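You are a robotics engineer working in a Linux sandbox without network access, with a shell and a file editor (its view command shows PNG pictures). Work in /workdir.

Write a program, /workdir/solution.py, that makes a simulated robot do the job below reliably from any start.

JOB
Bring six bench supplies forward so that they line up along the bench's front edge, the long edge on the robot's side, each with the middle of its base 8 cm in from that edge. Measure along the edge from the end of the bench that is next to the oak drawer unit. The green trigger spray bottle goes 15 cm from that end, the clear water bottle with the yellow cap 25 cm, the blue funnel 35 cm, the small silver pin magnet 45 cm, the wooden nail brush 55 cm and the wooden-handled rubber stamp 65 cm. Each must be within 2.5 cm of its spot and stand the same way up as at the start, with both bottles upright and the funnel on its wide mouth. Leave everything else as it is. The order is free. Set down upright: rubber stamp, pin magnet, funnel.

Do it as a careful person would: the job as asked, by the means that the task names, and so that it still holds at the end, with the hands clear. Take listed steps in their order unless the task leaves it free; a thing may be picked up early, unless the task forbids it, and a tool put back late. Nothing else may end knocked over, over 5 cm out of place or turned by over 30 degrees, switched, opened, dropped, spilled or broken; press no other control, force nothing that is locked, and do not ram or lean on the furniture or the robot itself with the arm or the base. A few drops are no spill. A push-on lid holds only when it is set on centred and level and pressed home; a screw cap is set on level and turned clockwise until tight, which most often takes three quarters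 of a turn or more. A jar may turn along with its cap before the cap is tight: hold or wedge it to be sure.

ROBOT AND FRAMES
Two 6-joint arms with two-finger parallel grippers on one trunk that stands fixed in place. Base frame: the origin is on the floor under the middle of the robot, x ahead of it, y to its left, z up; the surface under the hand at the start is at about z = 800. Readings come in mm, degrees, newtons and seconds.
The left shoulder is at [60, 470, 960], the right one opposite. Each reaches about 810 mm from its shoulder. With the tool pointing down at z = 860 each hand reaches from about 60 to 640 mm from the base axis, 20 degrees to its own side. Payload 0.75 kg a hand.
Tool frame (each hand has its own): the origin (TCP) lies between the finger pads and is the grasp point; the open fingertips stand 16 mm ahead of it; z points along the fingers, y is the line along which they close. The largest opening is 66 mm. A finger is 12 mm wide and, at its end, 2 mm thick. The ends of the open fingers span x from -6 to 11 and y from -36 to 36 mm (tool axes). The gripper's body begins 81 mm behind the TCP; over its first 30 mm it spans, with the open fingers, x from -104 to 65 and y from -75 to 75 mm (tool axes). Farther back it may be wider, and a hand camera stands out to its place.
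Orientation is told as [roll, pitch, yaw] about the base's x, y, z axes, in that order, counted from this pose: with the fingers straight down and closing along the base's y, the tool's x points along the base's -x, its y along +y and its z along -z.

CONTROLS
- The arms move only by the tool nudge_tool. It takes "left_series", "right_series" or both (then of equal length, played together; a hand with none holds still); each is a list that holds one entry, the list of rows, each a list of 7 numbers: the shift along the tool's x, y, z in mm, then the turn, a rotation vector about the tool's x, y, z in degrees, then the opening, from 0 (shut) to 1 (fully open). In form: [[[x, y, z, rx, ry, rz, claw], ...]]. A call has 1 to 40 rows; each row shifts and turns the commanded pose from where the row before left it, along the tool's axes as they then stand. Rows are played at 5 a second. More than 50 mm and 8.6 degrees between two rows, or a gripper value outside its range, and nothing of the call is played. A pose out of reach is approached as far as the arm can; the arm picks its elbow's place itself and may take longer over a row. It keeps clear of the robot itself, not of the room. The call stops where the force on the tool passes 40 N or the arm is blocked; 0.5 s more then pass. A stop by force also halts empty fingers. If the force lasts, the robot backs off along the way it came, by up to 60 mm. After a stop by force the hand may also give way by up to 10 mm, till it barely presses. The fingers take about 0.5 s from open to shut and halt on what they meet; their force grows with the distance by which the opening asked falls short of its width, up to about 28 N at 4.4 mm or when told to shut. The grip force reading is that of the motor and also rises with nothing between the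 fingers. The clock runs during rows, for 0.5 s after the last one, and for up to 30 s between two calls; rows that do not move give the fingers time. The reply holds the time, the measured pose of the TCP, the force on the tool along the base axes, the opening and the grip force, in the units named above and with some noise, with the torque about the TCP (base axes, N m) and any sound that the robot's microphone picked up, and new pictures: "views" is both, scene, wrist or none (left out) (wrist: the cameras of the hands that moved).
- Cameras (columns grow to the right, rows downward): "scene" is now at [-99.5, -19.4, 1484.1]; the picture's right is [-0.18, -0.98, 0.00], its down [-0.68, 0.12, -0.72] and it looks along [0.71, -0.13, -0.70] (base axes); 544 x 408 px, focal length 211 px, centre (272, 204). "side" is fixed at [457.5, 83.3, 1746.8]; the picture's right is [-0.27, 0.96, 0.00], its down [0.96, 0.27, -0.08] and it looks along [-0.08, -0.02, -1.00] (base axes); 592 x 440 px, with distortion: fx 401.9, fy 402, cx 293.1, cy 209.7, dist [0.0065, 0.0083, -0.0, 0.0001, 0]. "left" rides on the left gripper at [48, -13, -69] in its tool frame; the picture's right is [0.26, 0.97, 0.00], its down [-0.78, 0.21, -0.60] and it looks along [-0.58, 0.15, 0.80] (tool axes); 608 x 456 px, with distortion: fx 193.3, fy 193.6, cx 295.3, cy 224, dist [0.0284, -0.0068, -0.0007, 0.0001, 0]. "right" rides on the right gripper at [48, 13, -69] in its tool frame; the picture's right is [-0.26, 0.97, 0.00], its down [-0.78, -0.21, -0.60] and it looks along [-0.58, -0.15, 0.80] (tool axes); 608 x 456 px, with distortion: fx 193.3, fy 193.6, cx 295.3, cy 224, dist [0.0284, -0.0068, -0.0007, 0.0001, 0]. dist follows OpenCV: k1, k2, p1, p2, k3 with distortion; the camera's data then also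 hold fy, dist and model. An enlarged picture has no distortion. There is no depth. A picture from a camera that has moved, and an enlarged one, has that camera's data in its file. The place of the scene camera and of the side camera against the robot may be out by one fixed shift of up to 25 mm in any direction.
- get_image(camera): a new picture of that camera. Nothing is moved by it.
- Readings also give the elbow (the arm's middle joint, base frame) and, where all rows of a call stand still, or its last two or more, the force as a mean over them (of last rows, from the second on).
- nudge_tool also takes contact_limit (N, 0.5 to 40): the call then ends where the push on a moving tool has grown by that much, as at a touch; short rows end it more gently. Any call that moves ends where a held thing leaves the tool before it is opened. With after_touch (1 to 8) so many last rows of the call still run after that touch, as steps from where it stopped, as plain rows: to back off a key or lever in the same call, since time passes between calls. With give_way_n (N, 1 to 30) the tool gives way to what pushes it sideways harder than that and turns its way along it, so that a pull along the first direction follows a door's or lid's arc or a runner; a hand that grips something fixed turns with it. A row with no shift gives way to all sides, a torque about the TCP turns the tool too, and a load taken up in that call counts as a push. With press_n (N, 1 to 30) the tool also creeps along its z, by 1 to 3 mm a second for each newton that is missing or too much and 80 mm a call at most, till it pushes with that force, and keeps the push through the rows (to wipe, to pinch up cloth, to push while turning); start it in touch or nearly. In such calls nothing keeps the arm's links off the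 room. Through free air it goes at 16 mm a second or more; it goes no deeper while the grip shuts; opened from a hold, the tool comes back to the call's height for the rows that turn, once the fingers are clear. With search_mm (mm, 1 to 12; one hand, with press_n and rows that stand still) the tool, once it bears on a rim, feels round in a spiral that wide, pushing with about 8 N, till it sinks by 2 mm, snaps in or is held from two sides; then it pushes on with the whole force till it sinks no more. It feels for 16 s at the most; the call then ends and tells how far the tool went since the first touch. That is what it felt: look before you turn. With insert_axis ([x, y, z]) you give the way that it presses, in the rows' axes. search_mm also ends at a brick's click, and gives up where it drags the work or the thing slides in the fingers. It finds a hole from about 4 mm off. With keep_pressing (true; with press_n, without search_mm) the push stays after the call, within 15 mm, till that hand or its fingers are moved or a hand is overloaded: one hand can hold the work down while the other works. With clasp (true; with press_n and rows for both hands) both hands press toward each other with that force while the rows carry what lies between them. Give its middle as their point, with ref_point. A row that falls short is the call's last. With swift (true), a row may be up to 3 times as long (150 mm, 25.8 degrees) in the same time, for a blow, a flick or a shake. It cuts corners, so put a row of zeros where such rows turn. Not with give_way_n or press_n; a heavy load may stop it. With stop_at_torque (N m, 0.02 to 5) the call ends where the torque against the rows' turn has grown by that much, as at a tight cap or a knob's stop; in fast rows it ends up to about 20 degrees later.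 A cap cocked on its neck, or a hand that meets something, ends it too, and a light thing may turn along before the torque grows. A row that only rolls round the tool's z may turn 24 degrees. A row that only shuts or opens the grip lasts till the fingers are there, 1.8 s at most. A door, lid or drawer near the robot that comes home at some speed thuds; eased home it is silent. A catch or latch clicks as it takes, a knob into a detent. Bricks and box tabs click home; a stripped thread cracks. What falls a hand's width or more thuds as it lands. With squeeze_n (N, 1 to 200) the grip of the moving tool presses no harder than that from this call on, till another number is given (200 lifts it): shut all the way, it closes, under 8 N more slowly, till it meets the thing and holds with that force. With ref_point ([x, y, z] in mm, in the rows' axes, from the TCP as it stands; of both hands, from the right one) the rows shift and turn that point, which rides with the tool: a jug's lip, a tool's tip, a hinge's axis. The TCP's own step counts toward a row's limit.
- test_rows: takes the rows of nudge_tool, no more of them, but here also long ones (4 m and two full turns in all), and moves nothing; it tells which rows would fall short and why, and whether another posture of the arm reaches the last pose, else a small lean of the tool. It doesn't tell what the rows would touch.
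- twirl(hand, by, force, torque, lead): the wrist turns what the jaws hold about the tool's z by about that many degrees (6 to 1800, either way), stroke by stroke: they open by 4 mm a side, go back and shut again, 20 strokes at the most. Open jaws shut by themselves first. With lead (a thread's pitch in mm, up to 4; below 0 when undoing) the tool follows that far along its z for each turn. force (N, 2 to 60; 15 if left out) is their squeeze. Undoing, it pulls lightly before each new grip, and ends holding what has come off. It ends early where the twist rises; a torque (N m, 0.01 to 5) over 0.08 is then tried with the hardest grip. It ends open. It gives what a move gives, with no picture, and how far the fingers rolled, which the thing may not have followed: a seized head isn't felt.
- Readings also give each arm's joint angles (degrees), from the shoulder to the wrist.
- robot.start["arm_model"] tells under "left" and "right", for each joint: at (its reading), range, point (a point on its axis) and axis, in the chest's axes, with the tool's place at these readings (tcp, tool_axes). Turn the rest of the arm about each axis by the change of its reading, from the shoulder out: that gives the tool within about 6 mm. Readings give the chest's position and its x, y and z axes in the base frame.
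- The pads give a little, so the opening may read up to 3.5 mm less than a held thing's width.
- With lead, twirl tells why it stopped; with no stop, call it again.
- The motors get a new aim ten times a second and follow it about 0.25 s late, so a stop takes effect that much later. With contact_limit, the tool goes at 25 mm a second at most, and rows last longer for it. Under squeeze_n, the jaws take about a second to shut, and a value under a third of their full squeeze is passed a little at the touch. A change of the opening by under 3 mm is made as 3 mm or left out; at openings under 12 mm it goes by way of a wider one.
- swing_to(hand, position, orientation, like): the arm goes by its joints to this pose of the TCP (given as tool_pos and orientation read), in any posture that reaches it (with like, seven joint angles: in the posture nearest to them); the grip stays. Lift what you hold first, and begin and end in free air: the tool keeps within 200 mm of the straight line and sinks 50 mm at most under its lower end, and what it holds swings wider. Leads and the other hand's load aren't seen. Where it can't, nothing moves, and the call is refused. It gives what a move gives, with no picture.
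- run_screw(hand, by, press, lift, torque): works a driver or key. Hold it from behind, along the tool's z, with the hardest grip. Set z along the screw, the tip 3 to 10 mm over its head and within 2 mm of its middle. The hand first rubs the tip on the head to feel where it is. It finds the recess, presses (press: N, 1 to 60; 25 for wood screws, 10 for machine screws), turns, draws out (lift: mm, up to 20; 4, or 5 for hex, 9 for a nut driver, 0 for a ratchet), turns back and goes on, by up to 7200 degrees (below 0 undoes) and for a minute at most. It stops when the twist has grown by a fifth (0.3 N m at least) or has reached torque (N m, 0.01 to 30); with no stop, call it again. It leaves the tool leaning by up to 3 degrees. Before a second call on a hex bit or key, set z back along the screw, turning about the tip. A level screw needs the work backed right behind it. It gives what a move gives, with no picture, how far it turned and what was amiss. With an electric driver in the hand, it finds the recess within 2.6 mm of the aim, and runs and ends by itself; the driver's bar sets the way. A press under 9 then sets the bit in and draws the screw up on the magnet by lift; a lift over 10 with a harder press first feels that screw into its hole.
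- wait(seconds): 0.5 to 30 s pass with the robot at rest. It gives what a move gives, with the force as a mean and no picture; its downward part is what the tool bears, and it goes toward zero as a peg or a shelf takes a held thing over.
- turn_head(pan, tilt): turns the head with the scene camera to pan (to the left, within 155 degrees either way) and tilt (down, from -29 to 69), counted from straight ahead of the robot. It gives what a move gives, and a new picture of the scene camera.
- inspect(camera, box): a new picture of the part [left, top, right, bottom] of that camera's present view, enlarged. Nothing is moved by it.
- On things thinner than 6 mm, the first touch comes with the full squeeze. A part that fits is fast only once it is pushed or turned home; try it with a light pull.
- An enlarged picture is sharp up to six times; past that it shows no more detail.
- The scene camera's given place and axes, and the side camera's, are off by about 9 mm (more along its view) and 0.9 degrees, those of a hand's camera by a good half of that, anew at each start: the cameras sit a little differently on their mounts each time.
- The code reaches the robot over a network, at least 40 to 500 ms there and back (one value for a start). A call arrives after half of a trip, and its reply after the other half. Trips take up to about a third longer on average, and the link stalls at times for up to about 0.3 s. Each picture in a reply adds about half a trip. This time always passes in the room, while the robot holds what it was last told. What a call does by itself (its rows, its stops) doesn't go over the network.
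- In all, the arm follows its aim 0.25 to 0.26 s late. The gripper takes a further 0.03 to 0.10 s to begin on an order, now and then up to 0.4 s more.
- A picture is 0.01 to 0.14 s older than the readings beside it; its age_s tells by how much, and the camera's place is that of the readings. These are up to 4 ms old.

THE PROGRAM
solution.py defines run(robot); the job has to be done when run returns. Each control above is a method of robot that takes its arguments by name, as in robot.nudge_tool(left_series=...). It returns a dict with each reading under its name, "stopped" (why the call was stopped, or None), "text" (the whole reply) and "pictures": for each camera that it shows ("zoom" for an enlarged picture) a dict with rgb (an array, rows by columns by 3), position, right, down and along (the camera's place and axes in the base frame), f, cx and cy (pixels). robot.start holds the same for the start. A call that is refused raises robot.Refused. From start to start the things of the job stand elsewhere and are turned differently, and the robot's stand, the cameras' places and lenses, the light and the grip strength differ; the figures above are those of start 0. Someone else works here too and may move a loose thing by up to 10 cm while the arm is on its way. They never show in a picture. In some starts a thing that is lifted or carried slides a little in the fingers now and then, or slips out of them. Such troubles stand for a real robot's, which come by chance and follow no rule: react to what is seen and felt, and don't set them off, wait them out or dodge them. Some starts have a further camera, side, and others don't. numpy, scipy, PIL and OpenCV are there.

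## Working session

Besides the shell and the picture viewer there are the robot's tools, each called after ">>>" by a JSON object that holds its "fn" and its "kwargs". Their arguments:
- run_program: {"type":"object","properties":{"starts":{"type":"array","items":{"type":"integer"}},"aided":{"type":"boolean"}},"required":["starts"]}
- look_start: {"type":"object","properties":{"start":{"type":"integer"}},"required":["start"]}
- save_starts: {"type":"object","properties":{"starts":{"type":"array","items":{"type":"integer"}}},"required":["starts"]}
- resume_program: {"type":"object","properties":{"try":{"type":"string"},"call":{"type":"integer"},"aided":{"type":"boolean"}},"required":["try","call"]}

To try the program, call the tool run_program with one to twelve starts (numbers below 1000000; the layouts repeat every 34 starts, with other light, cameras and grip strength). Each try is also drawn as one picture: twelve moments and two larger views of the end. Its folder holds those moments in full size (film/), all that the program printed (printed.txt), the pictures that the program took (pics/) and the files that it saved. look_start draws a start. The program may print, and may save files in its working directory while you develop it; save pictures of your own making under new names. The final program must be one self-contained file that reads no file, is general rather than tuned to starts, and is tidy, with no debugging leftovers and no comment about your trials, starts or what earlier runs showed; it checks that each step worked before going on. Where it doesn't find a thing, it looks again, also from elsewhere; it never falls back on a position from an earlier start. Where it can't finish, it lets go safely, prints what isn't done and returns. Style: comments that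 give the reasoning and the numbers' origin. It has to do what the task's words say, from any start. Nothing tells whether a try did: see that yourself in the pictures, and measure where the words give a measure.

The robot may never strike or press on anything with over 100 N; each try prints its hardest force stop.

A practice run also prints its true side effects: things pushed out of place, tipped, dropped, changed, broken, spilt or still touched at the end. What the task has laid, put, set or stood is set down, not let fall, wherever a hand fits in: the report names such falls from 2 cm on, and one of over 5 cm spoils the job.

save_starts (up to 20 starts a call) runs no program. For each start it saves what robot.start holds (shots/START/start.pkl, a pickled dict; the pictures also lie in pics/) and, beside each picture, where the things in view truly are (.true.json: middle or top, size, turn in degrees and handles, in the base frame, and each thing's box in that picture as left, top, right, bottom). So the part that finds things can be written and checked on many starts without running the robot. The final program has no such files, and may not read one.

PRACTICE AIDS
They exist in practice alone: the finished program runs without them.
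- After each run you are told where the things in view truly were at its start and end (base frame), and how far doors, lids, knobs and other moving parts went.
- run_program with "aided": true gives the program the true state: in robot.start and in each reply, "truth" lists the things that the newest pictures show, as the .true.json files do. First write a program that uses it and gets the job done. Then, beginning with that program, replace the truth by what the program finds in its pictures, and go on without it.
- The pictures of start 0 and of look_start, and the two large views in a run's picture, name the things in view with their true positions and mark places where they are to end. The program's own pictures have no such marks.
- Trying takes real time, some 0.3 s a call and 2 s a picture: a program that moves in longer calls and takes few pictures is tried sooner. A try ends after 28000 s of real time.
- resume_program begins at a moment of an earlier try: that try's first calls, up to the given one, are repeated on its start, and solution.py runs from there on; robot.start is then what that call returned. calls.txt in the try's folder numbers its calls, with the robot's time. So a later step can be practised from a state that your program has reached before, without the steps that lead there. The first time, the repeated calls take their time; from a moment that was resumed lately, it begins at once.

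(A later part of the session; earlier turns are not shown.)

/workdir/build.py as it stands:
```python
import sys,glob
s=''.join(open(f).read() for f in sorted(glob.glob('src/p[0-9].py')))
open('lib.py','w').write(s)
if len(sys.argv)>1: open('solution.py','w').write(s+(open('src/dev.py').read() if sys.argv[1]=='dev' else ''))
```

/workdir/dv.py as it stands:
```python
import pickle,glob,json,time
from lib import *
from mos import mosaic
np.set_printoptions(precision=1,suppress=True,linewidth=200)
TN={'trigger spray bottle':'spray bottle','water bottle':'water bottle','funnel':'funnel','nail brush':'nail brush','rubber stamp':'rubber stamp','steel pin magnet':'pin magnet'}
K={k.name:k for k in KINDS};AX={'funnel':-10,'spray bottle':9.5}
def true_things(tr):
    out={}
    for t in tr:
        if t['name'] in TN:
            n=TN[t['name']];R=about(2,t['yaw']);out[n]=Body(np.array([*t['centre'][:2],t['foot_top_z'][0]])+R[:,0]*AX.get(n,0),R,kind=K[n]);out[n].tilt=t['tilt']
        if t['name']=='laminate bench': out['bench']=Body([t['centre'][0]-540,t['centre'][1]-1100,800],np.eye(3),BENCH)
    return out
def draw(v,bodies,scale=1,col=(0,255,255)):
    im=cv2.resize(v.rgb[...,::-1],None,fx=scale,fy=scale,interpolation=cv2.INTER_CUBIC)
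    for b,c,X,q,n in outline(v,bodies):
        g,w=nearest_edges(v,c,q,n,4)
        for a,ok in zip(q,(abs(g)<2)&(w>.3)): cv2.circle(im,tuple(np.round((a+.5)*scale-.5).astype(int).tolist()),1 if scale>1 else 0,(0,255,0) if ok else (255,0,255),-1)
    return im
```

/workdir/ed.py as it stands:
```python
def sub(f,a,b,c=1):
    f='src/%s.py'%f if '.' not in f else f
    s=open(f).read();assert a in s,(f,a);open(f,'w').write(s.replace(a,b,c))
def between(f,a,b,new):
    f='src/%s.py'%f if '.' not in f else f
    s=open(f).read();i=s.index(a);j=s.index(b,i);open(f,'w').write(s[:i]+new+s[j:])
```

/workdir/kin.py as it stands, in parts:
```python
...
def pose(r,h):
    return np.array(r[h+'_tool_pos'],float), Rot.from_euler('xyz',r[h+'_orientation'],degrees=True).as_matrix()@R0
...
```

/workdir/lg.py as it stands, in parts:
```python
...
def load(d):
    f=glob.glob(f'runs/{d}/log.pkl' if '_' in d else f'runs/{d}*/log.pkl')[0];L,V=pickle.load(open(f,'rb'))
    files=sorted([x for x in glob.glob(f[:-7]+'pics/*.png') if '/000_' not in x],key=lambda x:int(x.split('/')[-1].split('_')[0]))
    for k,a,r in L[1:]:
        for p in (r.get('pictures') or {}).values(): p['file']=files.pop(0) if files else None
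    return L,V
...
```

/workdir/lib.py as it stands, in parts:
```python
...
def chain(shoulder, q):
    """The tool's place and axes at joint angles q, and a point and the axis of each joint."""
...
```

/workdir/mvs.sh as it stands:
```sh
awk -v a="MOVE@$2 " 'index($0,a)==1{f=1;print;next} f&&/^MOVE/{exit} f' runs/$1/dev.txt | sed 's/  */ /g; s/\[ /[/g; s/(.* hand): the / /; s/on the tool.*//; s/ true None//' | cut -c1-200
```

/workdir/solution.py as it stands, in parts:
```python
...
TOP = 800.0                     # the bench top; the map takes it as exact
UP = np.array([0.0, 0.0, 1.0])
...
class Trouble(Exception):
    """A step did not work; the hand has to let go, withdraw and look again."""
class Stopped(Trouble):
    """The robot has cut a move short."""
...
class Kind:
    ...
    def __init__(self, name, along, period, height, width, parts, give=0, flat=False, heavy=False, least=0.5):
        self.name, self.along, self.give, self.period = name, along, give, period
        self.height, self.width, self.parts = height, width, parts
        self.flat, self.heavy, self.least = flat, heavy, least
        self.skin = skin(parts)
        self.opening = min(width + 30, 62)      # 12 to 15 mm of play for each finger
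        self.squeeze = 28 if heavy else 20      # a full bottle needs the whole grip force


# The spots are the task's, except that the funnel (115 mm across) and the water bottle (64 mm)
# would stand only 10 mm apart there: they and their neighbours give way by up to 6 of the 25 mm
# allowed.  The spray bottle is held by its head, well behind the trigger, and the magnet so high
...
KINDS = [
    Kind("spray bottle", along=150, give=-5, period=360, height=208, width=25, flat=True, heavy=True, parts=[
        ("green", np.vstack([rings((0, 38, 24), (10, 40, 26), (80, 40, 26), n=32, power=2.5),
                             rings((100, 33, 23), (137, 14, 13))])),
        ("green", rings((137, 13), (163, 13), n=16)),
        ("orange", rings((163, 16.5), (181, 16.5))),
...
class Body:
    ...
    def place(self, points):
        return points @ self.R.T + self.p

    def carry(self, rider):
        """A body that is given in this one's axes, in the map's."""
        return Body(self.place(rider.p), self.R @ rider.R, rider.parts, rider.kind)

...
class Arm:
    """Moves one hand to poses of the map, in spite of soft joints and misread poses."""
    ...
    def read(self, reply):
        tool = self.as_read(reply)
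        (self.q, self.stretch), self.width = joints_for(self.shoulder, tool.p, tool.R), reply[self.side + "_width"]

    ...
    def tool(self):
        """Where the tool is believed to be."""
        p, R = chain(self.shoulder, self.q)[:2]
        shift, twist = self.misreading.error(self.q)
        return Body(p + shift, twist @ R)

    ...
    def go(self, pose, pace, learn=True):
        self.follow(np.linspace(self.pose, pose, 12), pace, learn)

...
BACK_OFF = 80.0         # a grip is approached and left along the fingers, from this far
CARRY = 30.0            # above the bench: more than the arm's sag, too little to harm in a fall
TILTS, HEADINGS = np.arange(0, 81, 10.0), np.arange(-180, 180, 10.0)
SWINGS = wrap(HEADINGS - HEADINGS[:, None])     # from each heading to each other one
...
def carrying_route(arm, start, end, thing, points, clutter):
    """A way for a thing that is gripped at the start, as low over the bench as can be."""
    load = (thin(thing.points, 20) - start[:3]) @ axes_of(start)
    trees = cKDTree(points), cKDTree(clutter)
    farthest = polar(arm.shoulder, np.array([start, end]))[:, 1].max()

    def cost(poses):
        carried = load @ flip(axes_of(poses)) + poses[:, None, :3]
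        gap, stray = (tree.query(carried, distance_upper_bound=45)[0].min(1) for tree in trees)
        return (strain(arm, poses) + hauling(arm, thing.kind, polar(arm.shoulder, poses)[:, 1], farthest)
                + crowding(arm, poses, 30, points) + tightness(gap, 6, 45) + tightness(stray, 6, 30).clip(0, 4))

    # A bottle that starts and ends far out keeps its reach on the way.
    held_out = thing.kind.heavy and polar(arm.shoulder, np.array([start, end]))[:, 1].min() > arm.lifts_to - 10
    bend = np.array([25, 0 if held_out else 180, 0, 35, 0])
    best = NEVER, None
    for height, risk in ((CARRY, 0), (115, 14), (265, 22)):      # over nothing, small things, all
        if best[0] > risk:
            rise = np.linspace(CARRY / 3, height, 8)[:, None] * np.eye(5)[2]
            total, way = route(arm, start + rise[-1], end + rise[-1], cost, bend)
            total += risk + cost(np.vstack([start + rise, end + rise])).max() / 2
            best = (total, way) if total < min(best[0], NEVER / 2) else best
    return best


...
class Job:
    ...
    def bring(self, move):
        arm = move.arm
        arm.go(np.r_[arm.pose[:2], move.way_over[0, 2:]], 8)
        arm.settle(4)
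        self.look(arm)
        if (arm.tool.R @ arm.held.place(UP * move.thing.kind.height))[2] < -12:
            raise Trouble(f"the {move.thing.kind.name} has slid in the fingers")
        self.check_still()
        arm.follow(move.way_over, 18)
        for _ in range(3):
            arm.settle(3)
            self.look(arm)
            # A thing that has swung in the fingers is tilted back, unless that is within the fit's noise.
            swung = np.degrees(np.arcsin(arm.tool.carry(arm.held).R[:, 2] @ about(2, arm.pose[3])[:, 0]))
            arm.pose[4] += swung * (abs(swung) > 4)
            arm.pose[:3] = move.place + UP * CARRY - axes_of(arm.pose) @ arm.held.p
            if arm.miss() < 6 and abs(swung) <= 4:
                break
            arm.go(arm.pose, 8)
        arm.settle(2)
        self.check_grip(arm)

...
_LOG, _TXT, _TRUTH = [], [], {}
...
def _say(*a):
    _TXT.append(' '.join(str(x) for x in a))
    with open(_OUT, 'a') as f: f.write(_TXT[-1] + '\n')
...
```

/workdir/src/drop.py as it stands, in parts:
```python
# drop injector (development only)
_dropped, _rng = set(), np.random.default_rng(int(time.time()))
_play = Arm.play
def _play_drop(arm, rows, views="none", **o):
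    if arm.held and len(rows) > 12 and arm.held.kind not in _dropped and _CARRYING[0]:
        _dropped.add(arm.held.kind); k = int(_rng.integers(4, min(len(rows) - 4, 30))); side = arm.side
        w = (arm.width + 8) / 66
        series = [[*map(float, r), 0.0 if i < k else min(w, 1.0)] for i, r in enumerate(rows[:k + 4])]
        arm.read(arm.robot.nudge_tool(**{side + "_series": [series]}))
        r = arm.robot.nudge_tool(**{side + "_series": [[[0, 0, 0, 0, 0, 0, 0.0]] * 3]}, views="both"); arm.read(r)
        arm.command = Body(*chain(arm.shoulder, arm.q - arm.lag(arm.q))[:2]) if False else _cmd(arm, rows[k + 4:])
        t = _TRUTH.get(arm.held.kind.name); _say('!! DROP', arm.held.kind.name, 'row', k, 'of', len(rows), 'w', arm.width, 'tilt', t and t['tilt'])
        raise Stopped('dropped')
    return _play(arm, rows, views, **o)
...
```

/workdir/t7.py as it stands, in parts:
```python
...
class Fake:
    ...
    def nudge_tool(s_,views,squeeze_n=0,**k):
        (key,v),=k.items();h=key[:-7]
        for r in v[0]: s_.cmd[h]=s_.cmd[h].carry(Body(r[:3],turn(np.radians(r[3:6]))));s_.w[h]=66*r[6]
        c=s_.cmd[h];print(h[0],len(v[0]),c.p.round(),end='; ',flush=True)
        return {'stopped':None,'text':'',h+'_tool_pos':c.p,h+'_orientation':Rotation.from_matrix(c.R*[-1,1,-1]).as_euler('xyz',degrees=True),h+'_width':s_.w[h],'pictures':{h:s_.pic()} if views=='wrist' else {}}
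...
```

View /workdir/runs/021_start2042/film.png

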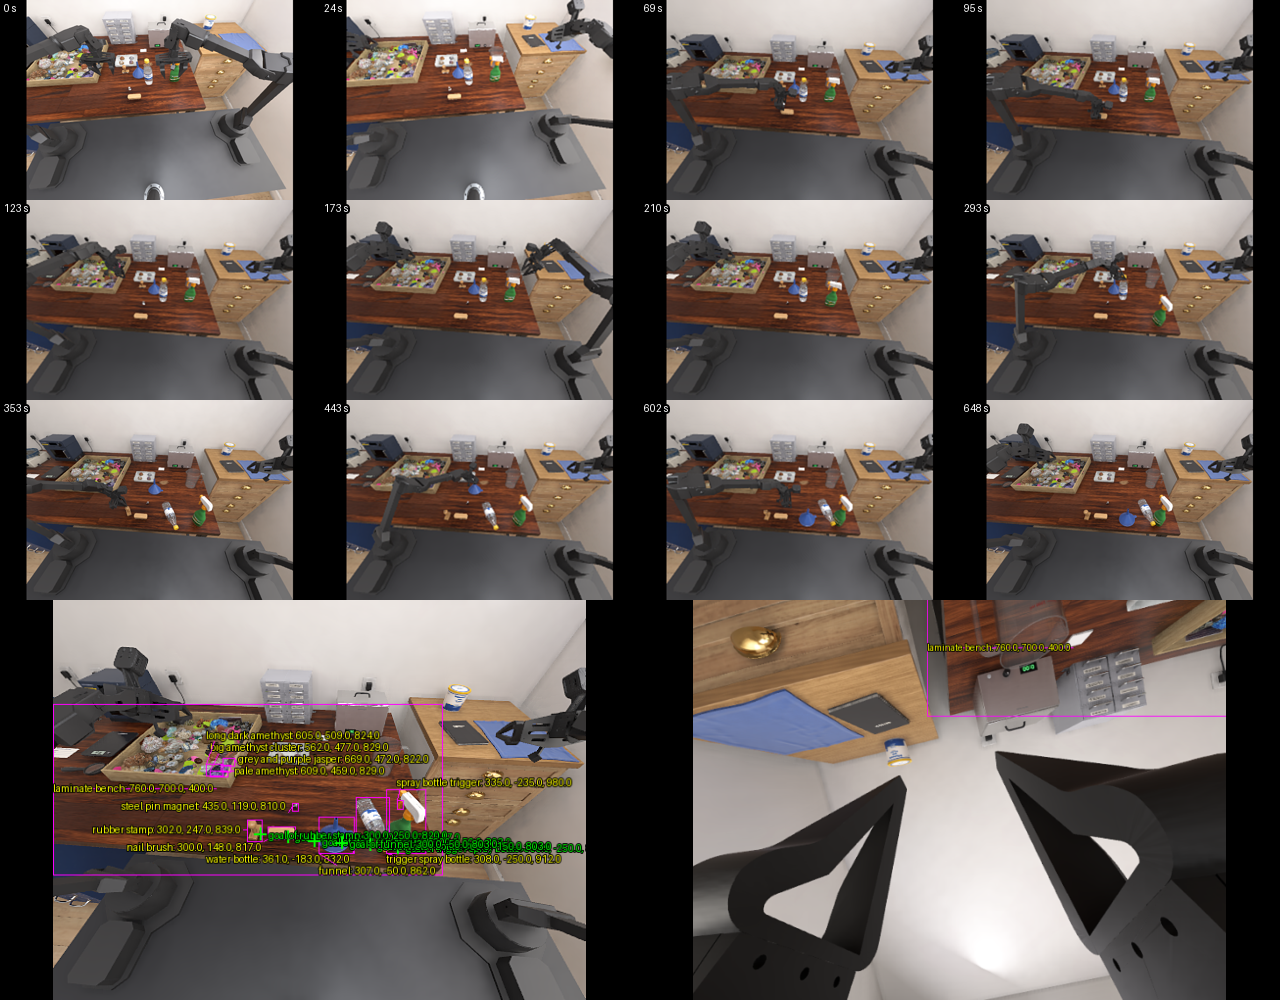

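```bash
cd /workdir
cat > t30.py <<'E'
from lg import *
R={}
for f in sorted(glob.glob('runs/0[12][189]_*/drives.pkl')):
    if int(f[5:8])<18: continue
    for i,side,q0,path,q,cq,sense,held,learn in pickle.load(open(f,'rb')):
        if not held: continue
        sh=np.array([60,470*(1 if side=='left' else -1),960.])
        P=chain(sh,path)[0];e=chain(sh,q)[0][2]-P[-1,2];d=P[-1]-chain(sh,q0)[0]
        k='carry' if np.linalg.norm(d[:2])>40 else 'lift' if d[2]>20 else None
        if k: R.setdefault((k,'bottle' in held),[]).append(e)
for k,v in R.items(): print(k,len(v),np.percentile(v,[0,5,25,50,75,95,100]).round(1))
E
python3 t30.py
```

```text
('lift', False) 86 [-7.4 -3.6 -1.8 -0.6  0.8  3.8 10.9]
('carry', False) 67 [-2.6 -2.  -0.4  0.5  1.3  3.6  7.9]
('lift', True) 56 [-24.1 -12.7  -6.6  -3.8  -1.3   4.    8.1]
('carry', True) 37 [-21.   -8.7  -5.3  -0.    2.    6.2  15.2]
```

```bash
cd /workdir && cp -r src src_019 && cat > ch7.py <<'E'
from ed import *
sub('p0','''        self.squeeze = 28 if heavy else 20      # a full bottle needs the whole grip force
''','''        self.squeeze = 28 if heavy else 20      # a full bottle needs the whole grip force
        # The less far a thing can fall, the likelier it stays standing.  So it is carried only as
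        # high as the arm's sag demands: about 6 mm, or 14 with a bottle, and 8 to spare.
        self.clearance = 22.0 if heavy else 14.0
''')
sub('p3','''CARRY = 30.0            # above the bench: more than the arm's sag, too little to harm in a fall
''','')
sub('p3','((CARRY, 0), (115, 14), (265, 22))','((thing.kind.clearance, 0), (115, 14), (265, 22))')
sub('p3','np.linspace(CARRY / 3, height, 8)','np.linspace(10, height, 8)')
sub('p4','''        arm = move.arm
        arm.go(np.r_[arm.pose[:2], move.way_over[0, 2:]], 8)''','''        arm, kind = move.arm, move.thing.kind
        arm.go(np.r_[arm.pose[:2], move.way_over[0, 2:]], 8)''')
sub('p4','''        if (arm.tool.R @ arm.held.place(UP * move.thing.kind.height))[2] < -12:
            raise Trouble(f"the {move.thing.kind.name} has slid in the fingers")
''','''        if (arm.tool.R @ arm.held.place(UP * kind.height))[2] < -7:
            raise Trouble(f"the {kind.name} has slid in the fingers")
''')
sub('p4','move.place + UP * CARRY','move.place + UP * kind.clearance')
E
python3 ch7.py && grep -n CARRY src/p*.py; python3 build.py dev && cat src/drop.py >> solution.py && python3 -c "import solution" && sed -i 's/len(rows) > 12 and/len(rows) > 10 and/' src/drop.py && python3 - <<'E'
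s=open('/workdir/src/drop.py').read()
s=s.replace('_dropped, _rng = set(),','_dropped, _rng = [],').replace('arm.held.kind not in _dropped','_dropped.count(arm.held.kind) < (3 if "magnet" in arm.held.kind.name else 2 if arm.held.kind.name[0] in "nw" else 0 if "funnel" in arm.held.kind.name else 1)').replace('_dropped.add(','_dropped.append(').replace('_rng.integers(4, min(len(rows) - 4, 30))','_rng.integers(2, min(len(rows) // 2, 12))')
open('/workdir/src/drop.py','w').write(s)
E
python3 build.py dev && cat src/drop.py >> solution.py && python3 -c "import solution"
```

```text
(no output)
```

>>> {"fn": "run_program", "kwargs": {"starts": [2042,2058,2060,2063], "aided": true}}

```text
start 2042: the program ran to its end; ended at 734 s after 412 calls; force stops 0; side effects: none; picture: runs/022_start2042/film.png
truly, at the start (base frame, mm): nail brush middle [342.0, 108.0, 817.0], turned -90.0 degrees; laminate bench middle [760.0, 700.0, 400.0], turned -90.0 degrees; rubber stamp middle [630.0, 199.0, 839.0], turned -90.0 degrees; steel pin magnet middle [431.0, 151.0, 813.0], turned -173.0 degrees; trigger spray bottle middle [504.0, -208.0, 912.0], turned -90.0 degrees; water bottle middle [494.0, -2.0, 906.0], turned -90.0 degrees; funnel middle [600.0, 70.0, 862.0], turned -90.0 degrees; lid middle [494.0, -2.0, 1010.0], turned -90.0 degrees; spray bottle trigger middle [504.0, -177.0, 980.0], turned to -0.0 degrees (shut 0.0, open 20.0); big amethyst cluster middle [562.0, 477.0, 829.0], turned -90.0 degrees; pale amethyst middle [609.0, 459.0, 829.0], turned -90.0 degrees; small dark amethyst middle [633.0, 451.0, 818.0], turned -90.0 degrees; long dark amethyst middle [605.0, 509.0, 824.0], turned -90.0 degrees
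truly, at the end (base frame, mm): nail brush middle [302.0, 146.0, 817.0], turned -90.0 degrees; laminate bench middle [760.0, 700.0, 400.0], turned -90.0 degrees; rubber stamp middle [306.0, 245.0, 839.0], turned -166.0 degrees; steel pin magnet middle [301.0, 52.0, 813.0], turned -149.0 degrees; trigger spray bottle middle [309.0, -252.0, 912.0], turned -171.0 degrees; water bottle middle [303.0, -149.0, 906.0], turned -94.0 degrees; funnel middle [292.0, -51.0, 862.0], turned -159.0 degrees; spray bottle trigger middle [339.0, -248.0, 980.0], turned to -0.0 degrees (shut 0.0, open 20.0); lid middle [303.0, -149.0, 1010.0], turned -94.0 degrees; big amethyst cluster middle [562.0, 477.0, 829.0], turned -90.0 degrees; pale amethyst middle [609.0, 459.0, 829.0], turned -90.0 degrees; long dark amethyst middle [605.0, 509.0, 824.0], turned -90.0 degrees; small bismuth bar middle [553.0, 549.0, 812.0], turned -90.0 degrees; small dark amethyst middle [633.0, 451.0, 818.0], turned -90.0 degrees; bismuth crystal middle [572.0, 556.0, 816.0], turned -90.0 degrees; green bismuth note middle [574.0, 570.0, 808.0], its own corners [[551.0, 593.0, 809.0], [546.0, 551.0, 808.0], [598.0, 543.0, 808.0], [596.0, 598.0, 808.0]], 100% lying open
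truly, parts that move: spray bottle trigger turns from 0 (shut) to 20 (open) degrees: -0 at the start, -0 to -0 on the way, -0 at the end
Setback: dropped.
Setback: dropped.
Setback: dropped.
Setback: dropped.
Setback: dropped.
Setback: dropped.
Setback: dropped.

start 2058: the program ran to its end; ended at 589 s after 399 calls; force stops 0; side effects: water bottle tipped; picture: runs/022_start2058/film.png
truly, at the start (base frame, mm): nail brush middle [414.0, 105.0, 817.0], turned -90.0 degrees; laminate bench middle [860.0, 800.0, 400.0], turned -90.0 degrees; rubber stamp middle [594.0, 357.0, 839.0], turned -90.0 degrees; steel pin magnet middle [527.0, 301.0, 813.0], turned -119.0 degrees; trigger spray bottle middle [498.0, -129.0, 912.0], turned -90.0 degrees; water bottle middle [600.0, 40.0, 906.0], turned -90.0 degrees; funnel middle [700.0, 170.0, 862.0], turned -90.0 degrees; spray bottle trigger middle [498.0, -98.0, 980.0], turned to -0.0 degrees (shut 0.0, open 20.0); lid middle [600.0, 40.0, 1010.0], turned -90.0 degrees
truly, at the end (base frame, mm): nail brush middle [402.0, 247.0, 817.0], turned -80.0 degrees; laminate bench middle [860.0, 800.0, 400.0], turned -90.0 degrees; rubber stamp middle [404.0, 348.0, 839.0], turned -88.0 degrees; steel pin magnet middle [400.0, 152.0, 813.0], turned -143.0 degrees; trigger spray bottle middle [411.0, -153.0, 912.0], turned -170.0 degrees; water bottle middle [454.0, -61.0, 832.0], turned 113.0 degrees; funnel middle [401.0, 45.0, 862.0], turned -68.0 degrees; spray bottle trigger middle [442.0, -147.0, 980.0], turned to -0.0 degrees (shut 0.0, open 20.0)
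truly, parts that move: spray bottle trigger turns from 0 (shut) to 20 (open) degrees: -0 at the start, -0 to -0 on the way, -0 at the end
Setback: dropped.
Setback: dropped.
Setback: dropped.
Setback: dropped.
Setback: dropped.
Setback: dropped.
Not done: the water bottle was not found standing on the bench.

start 2060: the program ran to its end; ended at 664 s after 502 calls; force stops 0; side effects: water bottle tipped; picture: runs/022_start2060/film.png
truly, at the start (base frame, mm): nail brush middle [534.0, 247.0, 817.0], turned -90.0 degrees; laminate bench middle [810.0, 800.0, 400.0], turned -90.0 degrees; rubber stamp middle [492.0, 400.0, 839.0], turned -90.0 degrees; steel pin magnet middle [584.0, 387.0, 813.0], turned -39.0 degrees; trigger spray bottle middle [488.0, -74.0, 912.0], turned -90.0 degrees; water bottle middle [550.0, 40.0, 906.0], turned -90.0 degrees; funnel middle [638.0, 195.0, 862.0], turned 0.0 degrees; spray bottle trigger middle [488.0, -43.0, 980.0], turned to -0.0 degrees (shut 0.0, open 20.0); lid middle [550.0, 40.0, 1010.0], turned -90.0 degrees; measuring jug middle [750.0, -170.0, 872.0], turned -90.0 degrees
truly, at the end (base frame, mm): nail brush middle [353.0, 249.0, 817.0], turned -135.0 degrees; laminate bench middle [810.0, 800.0, 400.0], turned -90.0 degrees; rubber stamp middle [352.0, 349.0, 839.0], turned -97.0 degrees; steel pin magnet middle [350.0, 152.0, 813.0], turned -64.0 degrees; trigger spray bottle middle [361.0, -153.0, 912.0], turned -169.0 degrees; water bottle middle [437.0, -53.0, 832.0], turned -56.0 degrees; funnel middle [363.0, 53.0, 862.0], turned 0.0 degrees; spray bottle trigger middle [391.0, -147.0, 980.0], turned to -0.0 degrees (shut 0.0, open 20.0); big amethyst cluster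 middle [612.0, 577.0, 829.0], turned -90.0 degrees; pale amethyst middle [659.0, 559.0, 829.0], turned -90.0 degrees
truly, parts that move: spray bottle trigger turns from 0 (shut) to 20 (open) degrees: -0 at the start, -0 to -0 on the way, -0 at the end
Setback: dropped.
Setback: dropped.
Setback: dropped.
Setback: dropped.
Setback: dropped.
Setback: dropped.
Setback: dropped.
Not done: the water bottle was not found standing on the bench.

start 2063: the program ran to its end; ended at 771 s after 454 calls; force stops 0; side effects: none; picture: runs/022_start2063/film.png
truly, at the start (base frame, mm): nail brush middle [448.0, 189.0, 817.0], turned -90.0 degrees; laminate bench middle [760.0, 750.0, 400.0], turned -90.0 degrees; rubber stamp middle [402.0, 218.0, 839.0], turned -90.0 degrees; steel pin magnet middle [397.0, 106.0, 813.0], turned 68.0 degrees; trigger spray bottle middle [580.0, -71.0, 912.0], turned -90.0 degrees; water bottle middle [500.0, -10.0, 906.0], turned -90.0 degrees; funnel middle [600.0, 120.0, 862.0], turned -90.0 degrees; lid middle [500.0, -10.0, 1010.0], turned -90.0 degrees; spray bottle trigger middle [580.0, -40.0, 980.0], turned to -0.0 degrees (shut 0.0, open 20.0); measuring jug middle [700.0, -220.0, 872.0], turned -90.0 degrees; big amethyst cluster middle [562.0, 527.0, 829.0], turned -90.0 degrees; pale amethyst middle [609.0, 509.0, 829.0], turned -90.0 degrees; field-found fluorite middle [748.0, 205.0, 818.0], turned -90.0 degrees
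truly, at the end (base frame, mm): nail brush middle [301.0, 199.0, 817.0], turned -50.0 degrees; laminate bench middle [760.0, 750.0, 400.0], turned -90.0 degrees; rubber stamp middle [303.0, 296.0, 839.0], turned -94.0 degrees; steel pin magnet middle [297.0, 100.0, 813.0], turned 57.0 degrees; trigger spray bottle middle [309.0, -201.0, 912.0], turned -160.0 degrees; water bottle middle [301.0, -103.0, 906.0], turned -90.0 degrees; funnel middle [292.0, -2.0, 862.0], turned -140.0 degrees; spray bottle trigger middle [338.0, -190.0, 980.0], turned to -0.0 degrees (shut 0.0, open 20.0); big amethyst cluster middle [562.0, 527.0, 829.0], turned -90.0 degrees; lid middle [301.0, -103.0, 1010.0], turned -90.0 degrees; pale amethyst middle [609.0, 509.0, 829.0], turned -90.0 degrees; long dark amethyst middle [605.0, 559.0, 824.0], turned -90.0 degrees; bismuth crystal middle [572.0, 606.0, 816.0], turned -90.0 degrees
truly, parts that move: spray bottle trigger turns from 0 (shut) to 20 (open) degrees: -0 at the start, -0 to -0 on the way, -0 at the end
Setback: dropped.
Setback: dropped.
Setback: dropped.
Setback: dropped.
Setback: dropped.
```

```bash
cd /workdir; grep -h DROP runs/022_*/dev.txt | sort | cut -c9-100 | tr '\n' ';'; echo; for d in 2058 2060; do n=$(grep 'MOVE.*water' runs/022_start$d/dev.txt | tail -2 | sed 's/MOVE@\([0-9]*\).*/\1/'); for k in $n; do bash mvs.sh 022_start$d $k | grep -v 'settle\|target'| cut -c1-170; done; done
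```

```text
nail brush row 2 of 12 w 0.0 tilt 0;nail brush row 2 of 12 w 36.0 tilt 0;nail brush row 2 of 14 w 34.7 tilt 0;nail brush row 6 of 18 w 35.3 tilt 0;nail brush row 7 of 21 w 36.0 tilt 0;pin magnet row 11 of 26 w 0.0 tilt 0;pin magnet row 4 of 11 w 0.0 tilt 0;pin magnet row 5 of 18 w 0.0 tilt 0;pin magnet row 8 of 18 w 0.0 tilt 0;pin magnet row 8 of 18 w 0.0 tilt 0;pin magnet row 9 of 20 w 0.0 tilt 0;rubber stamp row 10 of 22 w 0.0 tilt 0;rubber stamp row 3 of 14 w 0.0 tilt 0;rubber stamp row 6 of 15 w 29.9 tilt 6;rubber stamp row 7 of 38 w 0.0 tilt 0;spray bottle row 11 of 26 w 24.4 tilt 9;spray bottle row 2 of 30 w 0.0 tilt 4;spray bottle row 6 of 31 w 0.0 tilt 2;spray bottle row 8 of 19 w 0.0 tilt 0;water bottle row 2 of 16 w 0.0 tilt 90;water bottle row 2 of 17 w 0.0 tilt 0;water bottle row 4 of 16 w 0.0 tilt 0;water bottle row 4 of 18 w 0.0 tilt 0;water bottle row 5 of 17 w 0.0 tilt 90;water bottle row 8 of 19 w 0.0 tilt 0;
MOVE@312 t437 water bottle left [623.2 44.9 1007. -60. 70. ] -> [425.1 -51.2 1029. -110. 70. ] cost 3.6
 gripped w 28.1 miss [0.3 -0.1 1.2]
 look@336 l d [0. -0. 0.4] [-0. -0. -0.] agree 0.6 - 0.0 - - - held d[-2.2 0. -0.3] lean1.6 z24.1 w28.1 true e[-0.9 1.4] z23.0 lean0
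!! DROP water bottle row 5 of 17 w 0.0 tilt 90
 TROUBLE in drive dropped
survey@349 spray [82 146] e[0 1] water MISSING funne [378 479] e[-2 -1] rubbe [84 649] e[0 1] nail [82 549] e[0 2] pin m [80 453] e[0 1] clutter 509
MOVE@186 t234 water bottle left [558.6 41.5 1007. -20. 50. ] -> [359.7 -53.7 1029. -10. 50. ] cost 1.6
 gripped w 28.8 miss [-2.1 1. 0. ]
 look@204 l d [-0.1 0.3 0.3] [-0. 0.1 -0.1] agree 0.7 0.9 - - - - held d[1. 0.2 -0.6] lean0.9 z20.5 w28.8 true e[-2.6 -2.6] z21.0 lean0
!! DROP water bottle row 2 of 16 w 0.0 tilt 90
 TROUBLE in drive dropped
survey@222 spray [82 145] e[0 0] water MISSING funne [356 494] e[-2 -1] rubbe [82 650] e[0 1] nail [263 547] e[-1 0] pin m [313 686] e[-1 -1] clutter 489
```

```bash
cd /workdir && cat > src/drop2.py <<'E'

# friction-slip injector for the bottles (development only)
_dropped = []
_play = Arm.play
def _play_drop(arm, rows, views="none", **o):
    if arm.held and len(rows) > 8 and _CARRYING[0] and _dropped.count(arm.held.kind) < 5:
        _dropped.append(arm.held.kind); side = arm.side; z = arm.tool.carry(arm.held).p[2] - TOP
        try: _play(arm, rows, squeeze_n=1); how = 'kept'
        except Stopped as e: how = str(e)[48:56] + str(e)[-14:]
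        r = arm.robot.wait(seconds=2); r = arm.robot.nudge_tool(**{side + "_series": [[[0, 0, 0, 0, 0, 0, 0.0]] * 3]}, views="both", squeeze_n=28); arm.read(r)
        t = _TRUTH.get(arm.held.kind.name); _say('!! DROP', arm.held.kind.name, 'z%.0f' % z, 't%.0f' % arm.pose[4], how, 'of', len(rows), 'w', arm.width, 'tilt', t and t['tilt'])
        raise Stopped('d')
    return _play(arm, rows, views, **o)
Arm.play = _play_drop
_CARRYING = [False]
_follow = Arm.follow
def _follow2(arm, poses, pace, learn=True):
    _CARRYING[0] = pace == 18
    try: _follow(arm, poses, pace, learn)
    finally: _CARRYING[0] = False
Arm.follow = _follow2
_unf = Job.unfinished
Job.unfinished = lambda job: [t for t in _unf(job) if t.kind.heavy and _dropped.count(t.kind) < 5]
Job.report = lambda job: None
print = lambda *a: None
KINDS[0].clearance = KINDS[1].clearance = 38.0
E
python3 build.py dev && cat src/drop2.py >> solution.py && python3 -c "import solution"
```

```text
(no output)
```

>>> {"fn": "run_program", "kwargs": {"starts": [2058,2060,2051,2044], "aided": true}}

```text
start 2058: the program ran to its end; ended at 547 s after 401 calls; force stops 0; side effects: none; picture: runs/023_start2058/film.png
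truly, at the start (base frame, mm): nail brush middle [414.0, 105.0, 817.0], turned -90.0 degrees; laminate bench middle [860.0, 800.0, 400.0], turned -90.0 degrees; rubber stamp middle [594.0, 357.0, 839.0], turned -90.0 degrees; steel pin magnet middle [527.0, 301.0, 813.0], turned -119.0 degrees; trigger spray bottle middle [498.0, -129.0, 912.0], turned -90.0 degrees; water bottle middle [600.0, 40.0, 906.0], turned -90.0 degrees; funnel middle [700.0, 170.0, 862.0], turned -90.0 degrees; spray bottle trigger middle [498.0, -98.0, 980.0], turned to -0.0 degrees (shut 0.0, open 20.0); lid middle [600.0, 40.0, 1010.0], turned -90.0 degrees
truly, at the end (base frame, mm): nail brush middle [414.0, 105.0, 817.0], turned -90.0 degrees; laminate bench middle [860.0, 800.0, 400.0], turned -90.0 degrees; rubber stamp middle [594.0, 357.0, 839.0], turned -90.0 degrees; steel pin magnet middle [527.0, 301.0, 813.0], turned -119.0 degrees; trigger spray bottle middle [513.0, -132.0, 912.0], turned -171.0 degrees; water bottle middle [589.0, -30.0, 906.0], turned -102.0 degrees; funnel middle [700.0, 170.0, 862.0], turned -90.0 degrees; spray bottle trigger middle [543.0, -127.0, 980.0], turned to -0.0 degrees (shut 0.0, open 20.0)
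truly, parts that move: spray bottle trigger turns from 0 (shut) to 20 (open) degrees: -0 at the start, -0 to -0 on the way, -0 at the end

start 2060: the program ran to its end; ended at 337 s after 273 calls; force stops 0; side effects: none; picture: runs/023_start2060/film.png
truly, at the start (base frame, mm): nail brush middle [534.0, 247.0, 817.0], turned -90.0 degrees; laminate bench middle [810.0, 800.0, 400.0], turned -90.0 degrees; rubber stamp middle [492.0, 400.0, 839.0], turned -90.0 degrees; steel pin magnet middle [584.0, 387.0, 813.0], turned -39.0 degrees; trigger spray bottle middle [488.0, -74.0, 912.0], turned -90.0 degrees; water bottle middle [550.0, 40.0, 906.0], turned -90.0 degrees; funnel middle [638.0, 195.0, 862.0], turned 0.0 degrees; spray bottle trigger middle [488.0, -43.0, 980.0], turned to -0.0 degrees (shut 0.0, open 20.0); lid middle [550.0, 40.0, 1010.0], turned -90.0 degrees; measuring jug middle [750.0, -170.0, 872.0], turned -90.0 degrees
truly, at the end (base frame, mm): nail brush middle [534.0, 247.0, 817.0], turned -90.0 degrees; laminate bench middle [810.0, 800.0, 400.0], turned -90.0 degrees; rubber stamp middle [492.0, 400.0, 839.0], turned -90.0 degrees; steel pin magnet middle [584.0, 387.0, 813.0], turned -39.0 degrees; trigger spray bottle middle [437.0, -109.0, 912.0], turned -173.0 degrees; water bottle middle [343.0, -52.0, 906.0], turned -81.0 degrees; funnel middle [638.0, 195.0, 862.0], turned 0.0 degrees; spray bottle trigger middle [468.0, -105.0, 980.0], turned to -0.0 degrees (shut 0.0, open 20.0); big amethyst cluster middle [612.0, 577.0, 829.0], turned -90.0 degrees; lid middle [343.0, -52.0, 1010.0], turned -81.0 degrees; pale amethyst middle [659.0, 559.0, 829.0], turned -90.0 degrees
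truly, parts that move: spray bottle trigger turns from 0 (shut) to 20 (open) degrees: -0 at the start, -0 to -0 on the way, -0 at the end

start 2051: the program ran to its end; ended at 352 s after 247 calls; force stops 0; side effects: none; picture: runs/023_start2051/film.png
truly, at the start (base frame, mm): nail brush middle [368.0, 43.0, 817.0], turned -90.0 degrees; laminate bench middle [810.0, 750.0, 400.0], turned -90.0 degrees; rubber stamp middle [462.0, 409.0, 839.0], turned -90.0 degrees; steel pin magnet middle [630.0, 241.0, 813.0], turned -155.0 degrees; trigger spray bottle middle [528.0, -136.0, 912.0], turned -90.0 degrees; water bottle middle [550.0, -10.0, 906.0], turned -90.0 degrees; funnel middle [635.0, 126.0, 862.0], turned 90.0 degrees; spray bottle trigger middle [528.0, -105.0, 980.0], turned to -0.0 degrees (shut 0.0, open 20.0); lid middle [550.0, -10.0, 1010.0], turned -90.0 degrees; measuring jug middle [750.0, -220.0, 872.0], turned -90.0 degrees
truly, at the end (base frame, mm): nail brush middle [368.0, 43.0, 817.0], turned -90.0 degrees; laminate bench middle [810.0, 750.0, 400.0], turned -90.0 degrees; rubber stamp middle [462.0, 409.0, 839.0], turned -90.0 degrees; steel pin magnet middle [630.0, 241.0, 813.0], turned -155.0 degrees; trigger spray bottle middle [600.0, -74.0, 912.0], turned -131.0 degrees; water bottle middle [356.0, -105.0, 906.0], turned -91.0 degrees; funnel middle [635.0, 126.0, 862.0], turned 90.0 degrees; lid middle [356.0, -105.0, 1010.0], turned -91.0 degrees; big amethyst cluster middle [612.0, 527.0, 829.0], turned -90.0 degrees; pale amethyst middle [659.0, 509.0, 829.0], turned -90.0 degrees; small bismuth bar middle [603.0, 599.0, 812.0], turned -90.0 degrees; long dark amethyst middle [655.0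, 559.0, 824.0], turned -90.0 degrees; pink amethyst note middle [651.0, 529.0, 808.0], its own corners [[626.0, 551.0, 808.0], [633.0, 502.0, 808.0], [672.0, 507.0, 808.0], [677.0, 549.0, 808.0]], 100% lying open; bismuth crystal middle [622.0, 606.0, 816.0], turned -90.0 degrees
truly, parts that move: spray bottle trigger turns from 0 (shut) to 20 (open) degrees: -0 at the start, -0 to -0 on the way, -0 at the end

start 2044: the program ran to its end; ended at 381 s after 233 calls; force stops 0; side effects: none; picture: runs/023_start2044/film.png
truly, at the start (base frame, mm): nail brush middle [360.0, 48.0, 817.0], turned -90.0 degrees; laminate bench middle [810.0, 700.0, 400.0], turned -90.0 degrees; rubber stamp middle [581.0, 361.0, 839.0], turned -90.0 degrees; steel pin magnet middle [444.0, 208.0, 813.0], turned -151.0 degrees; trigger spray bottle middle [597.0, -244.0, 912.0], turned -90.0 degrees; water bottle middle [550.0, -60.0, 906.0], turned -90.0 degrees; funnel middle [650.0, 70.0, 862.0], turned -90.0 degrees; lid middle [550.0, -60.0, 1010.0], turned -90.0 degrees; spray bottle trigger middle [597.0, -213.0, 980.0], turned to -0.0 degrees (shut 0.0, open 20.0)
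truly, at the end (base frame, mm): nail brush middle [360.0, 48.0, 817.0], turned -90.0 degrees; laminate bench middle [810.0, 700.0, 400.0], turned -90.0 degrees; rubber stamp middle [581.0, 361.0, 839.0], turned -90.0 degrees; steel pin magnet middle [444.0, 208.0, 813.0], turned -151.0 degrees; trigger spray bottle middle [563.0, -240.0, 912.0], turned -171.0 degrees; water bottle middle [347.0, -155.0, 906.0], turned -99.0 degrees; funnel middle [650.0, 70.0, 862.0], turned -90.0 degrees; spray bottle trigger middle [593.0, -235.0, 980.0], turned to -0.0 degrees (shut 0.0, open 20.0); lid middle [347.0, -155.0, 1010.0], turned -99.0 degrees; big amethyst cluster middle [612.0, 477.0, 829.0], turned -90.0 degrees; pale amethyst middle [659.0, 459.0, 829.0], turned -90.0 degrees; small bismuth bar middle [603.0, 549.0, 812.0], turned -90.0 degrees; long dark amethyst middle [655.0, 509.0, 824.0], turned -90.0 degrees; bismuth crystal middle [622.0, 556.0, 816.0], turned -90.0 degrees; green bismuth note middle [624.0, 570.0, 808.0], its own corners [[601.0, 593.0, 809.0], [596.0, 551.0, 808.0], [648.0, 543.0, 808.0], [646.0, 597.0, 808.0]], 100% lying open; small dark amethyst middle [683.0, 451.0, 818.0], turned -90.0 degrees
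truly, parts that move: spray bottle trigger turns from 0 (shut) to 20 (open) degrees: -0 at the start, -0 to -0 on the way, -0 at the end
```

```bash
cd /workdir; grep -h DROP runs/023_*/dev.txt | sort | cut -c9-100; grep -h 'Trace\|Error' runs/023_*/dev.txt
```

```text
spray bottle z32 t30 n row 4 left the tool) of 19 w 0.0 tilt 0
spray bottle z34 t20 n row 4 left the tool) of 17 w 0.0 tilt 0
spray bottle z35 t40 n row 4 left the tool) of 33 w 0.0 tilt 0
spray bottle z35 t40 n row 5 left the tool) of 19 w 0.0 tilt 0
spray bottle z35 t50 n row 7 left the tool) of 18 w 0.0 tilt 0
spray bottle z36 t30 n row 6 left the tool) of 24 w 0.0 tilt 0
spray bottle z36 t50 n row 4 left the tool) of 32 w 0.0 tilt 1
spray bottle z37 t30 n row 6 left the tool) of 25 w 0.0 tilt 0
spray bottle z37 t40 n row 3 left the tool) of 15 w 0.0 tilt 0
spray bottle z37 t40 n row 4 left the tool) of 31 w 0.0 tilt 0
spray bottle z37 t40 n row 5 left the tool) of 30 w 0.0 tilt 0
spray bottle z37 t40 n row 6 left the tool) of 29 w 0.0 tilt 0
spray bottle z37 t50 n row 5 left the tool) of 51 w 0.0 tilt 0
spray bottle z38 t20 n row 4 left the tool) of 12 w 0.0 tilt 0
spray bottle z39 t30 n row 6 left the tool) of 15 w 0.0 tilt 0
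spray bottle z41 t30 n row 5 left the tool) of 21 w 0.0 tilt 0
spray bottle z41 t40 n row 4 left the tool) of 37 w 0.0 tilt 0
spray bottle z43 t30 n row 7 left the tool) of 13 w 0.0 tilt 0
spray bottle z43 t40 n row 7 left the tool) of 34 w 0.0 tilt 0
spray bottle z43 t50 n row 4 left the tool) of 9 w 0.0 tilt 0
water bottle z33 t70  row 4 (left the tool) of 16 w 0.0 tilt 0
water bottle z37 t70  row 13 left the tool) of 16 w 0.0 tilt 0
water bottle z38 t70  row 5 (left the tool) of 14 w 0.5 tilt 0
water bottle z38 t70  row 5 (left the tool) of 19 w 0.0 tilt 0
water bottle z39 t50 kept of 21 w 27.7 tilt 0
water bottle z40 t40 kept of 26 w 28.1 tilt 1
water bottle z42 t70  row 5 (left the tool) of 16 w 0.0 tilt 0
water bottle z42 t70  row 6 (left the tool) of 16 w 0.0 tilt 0
```

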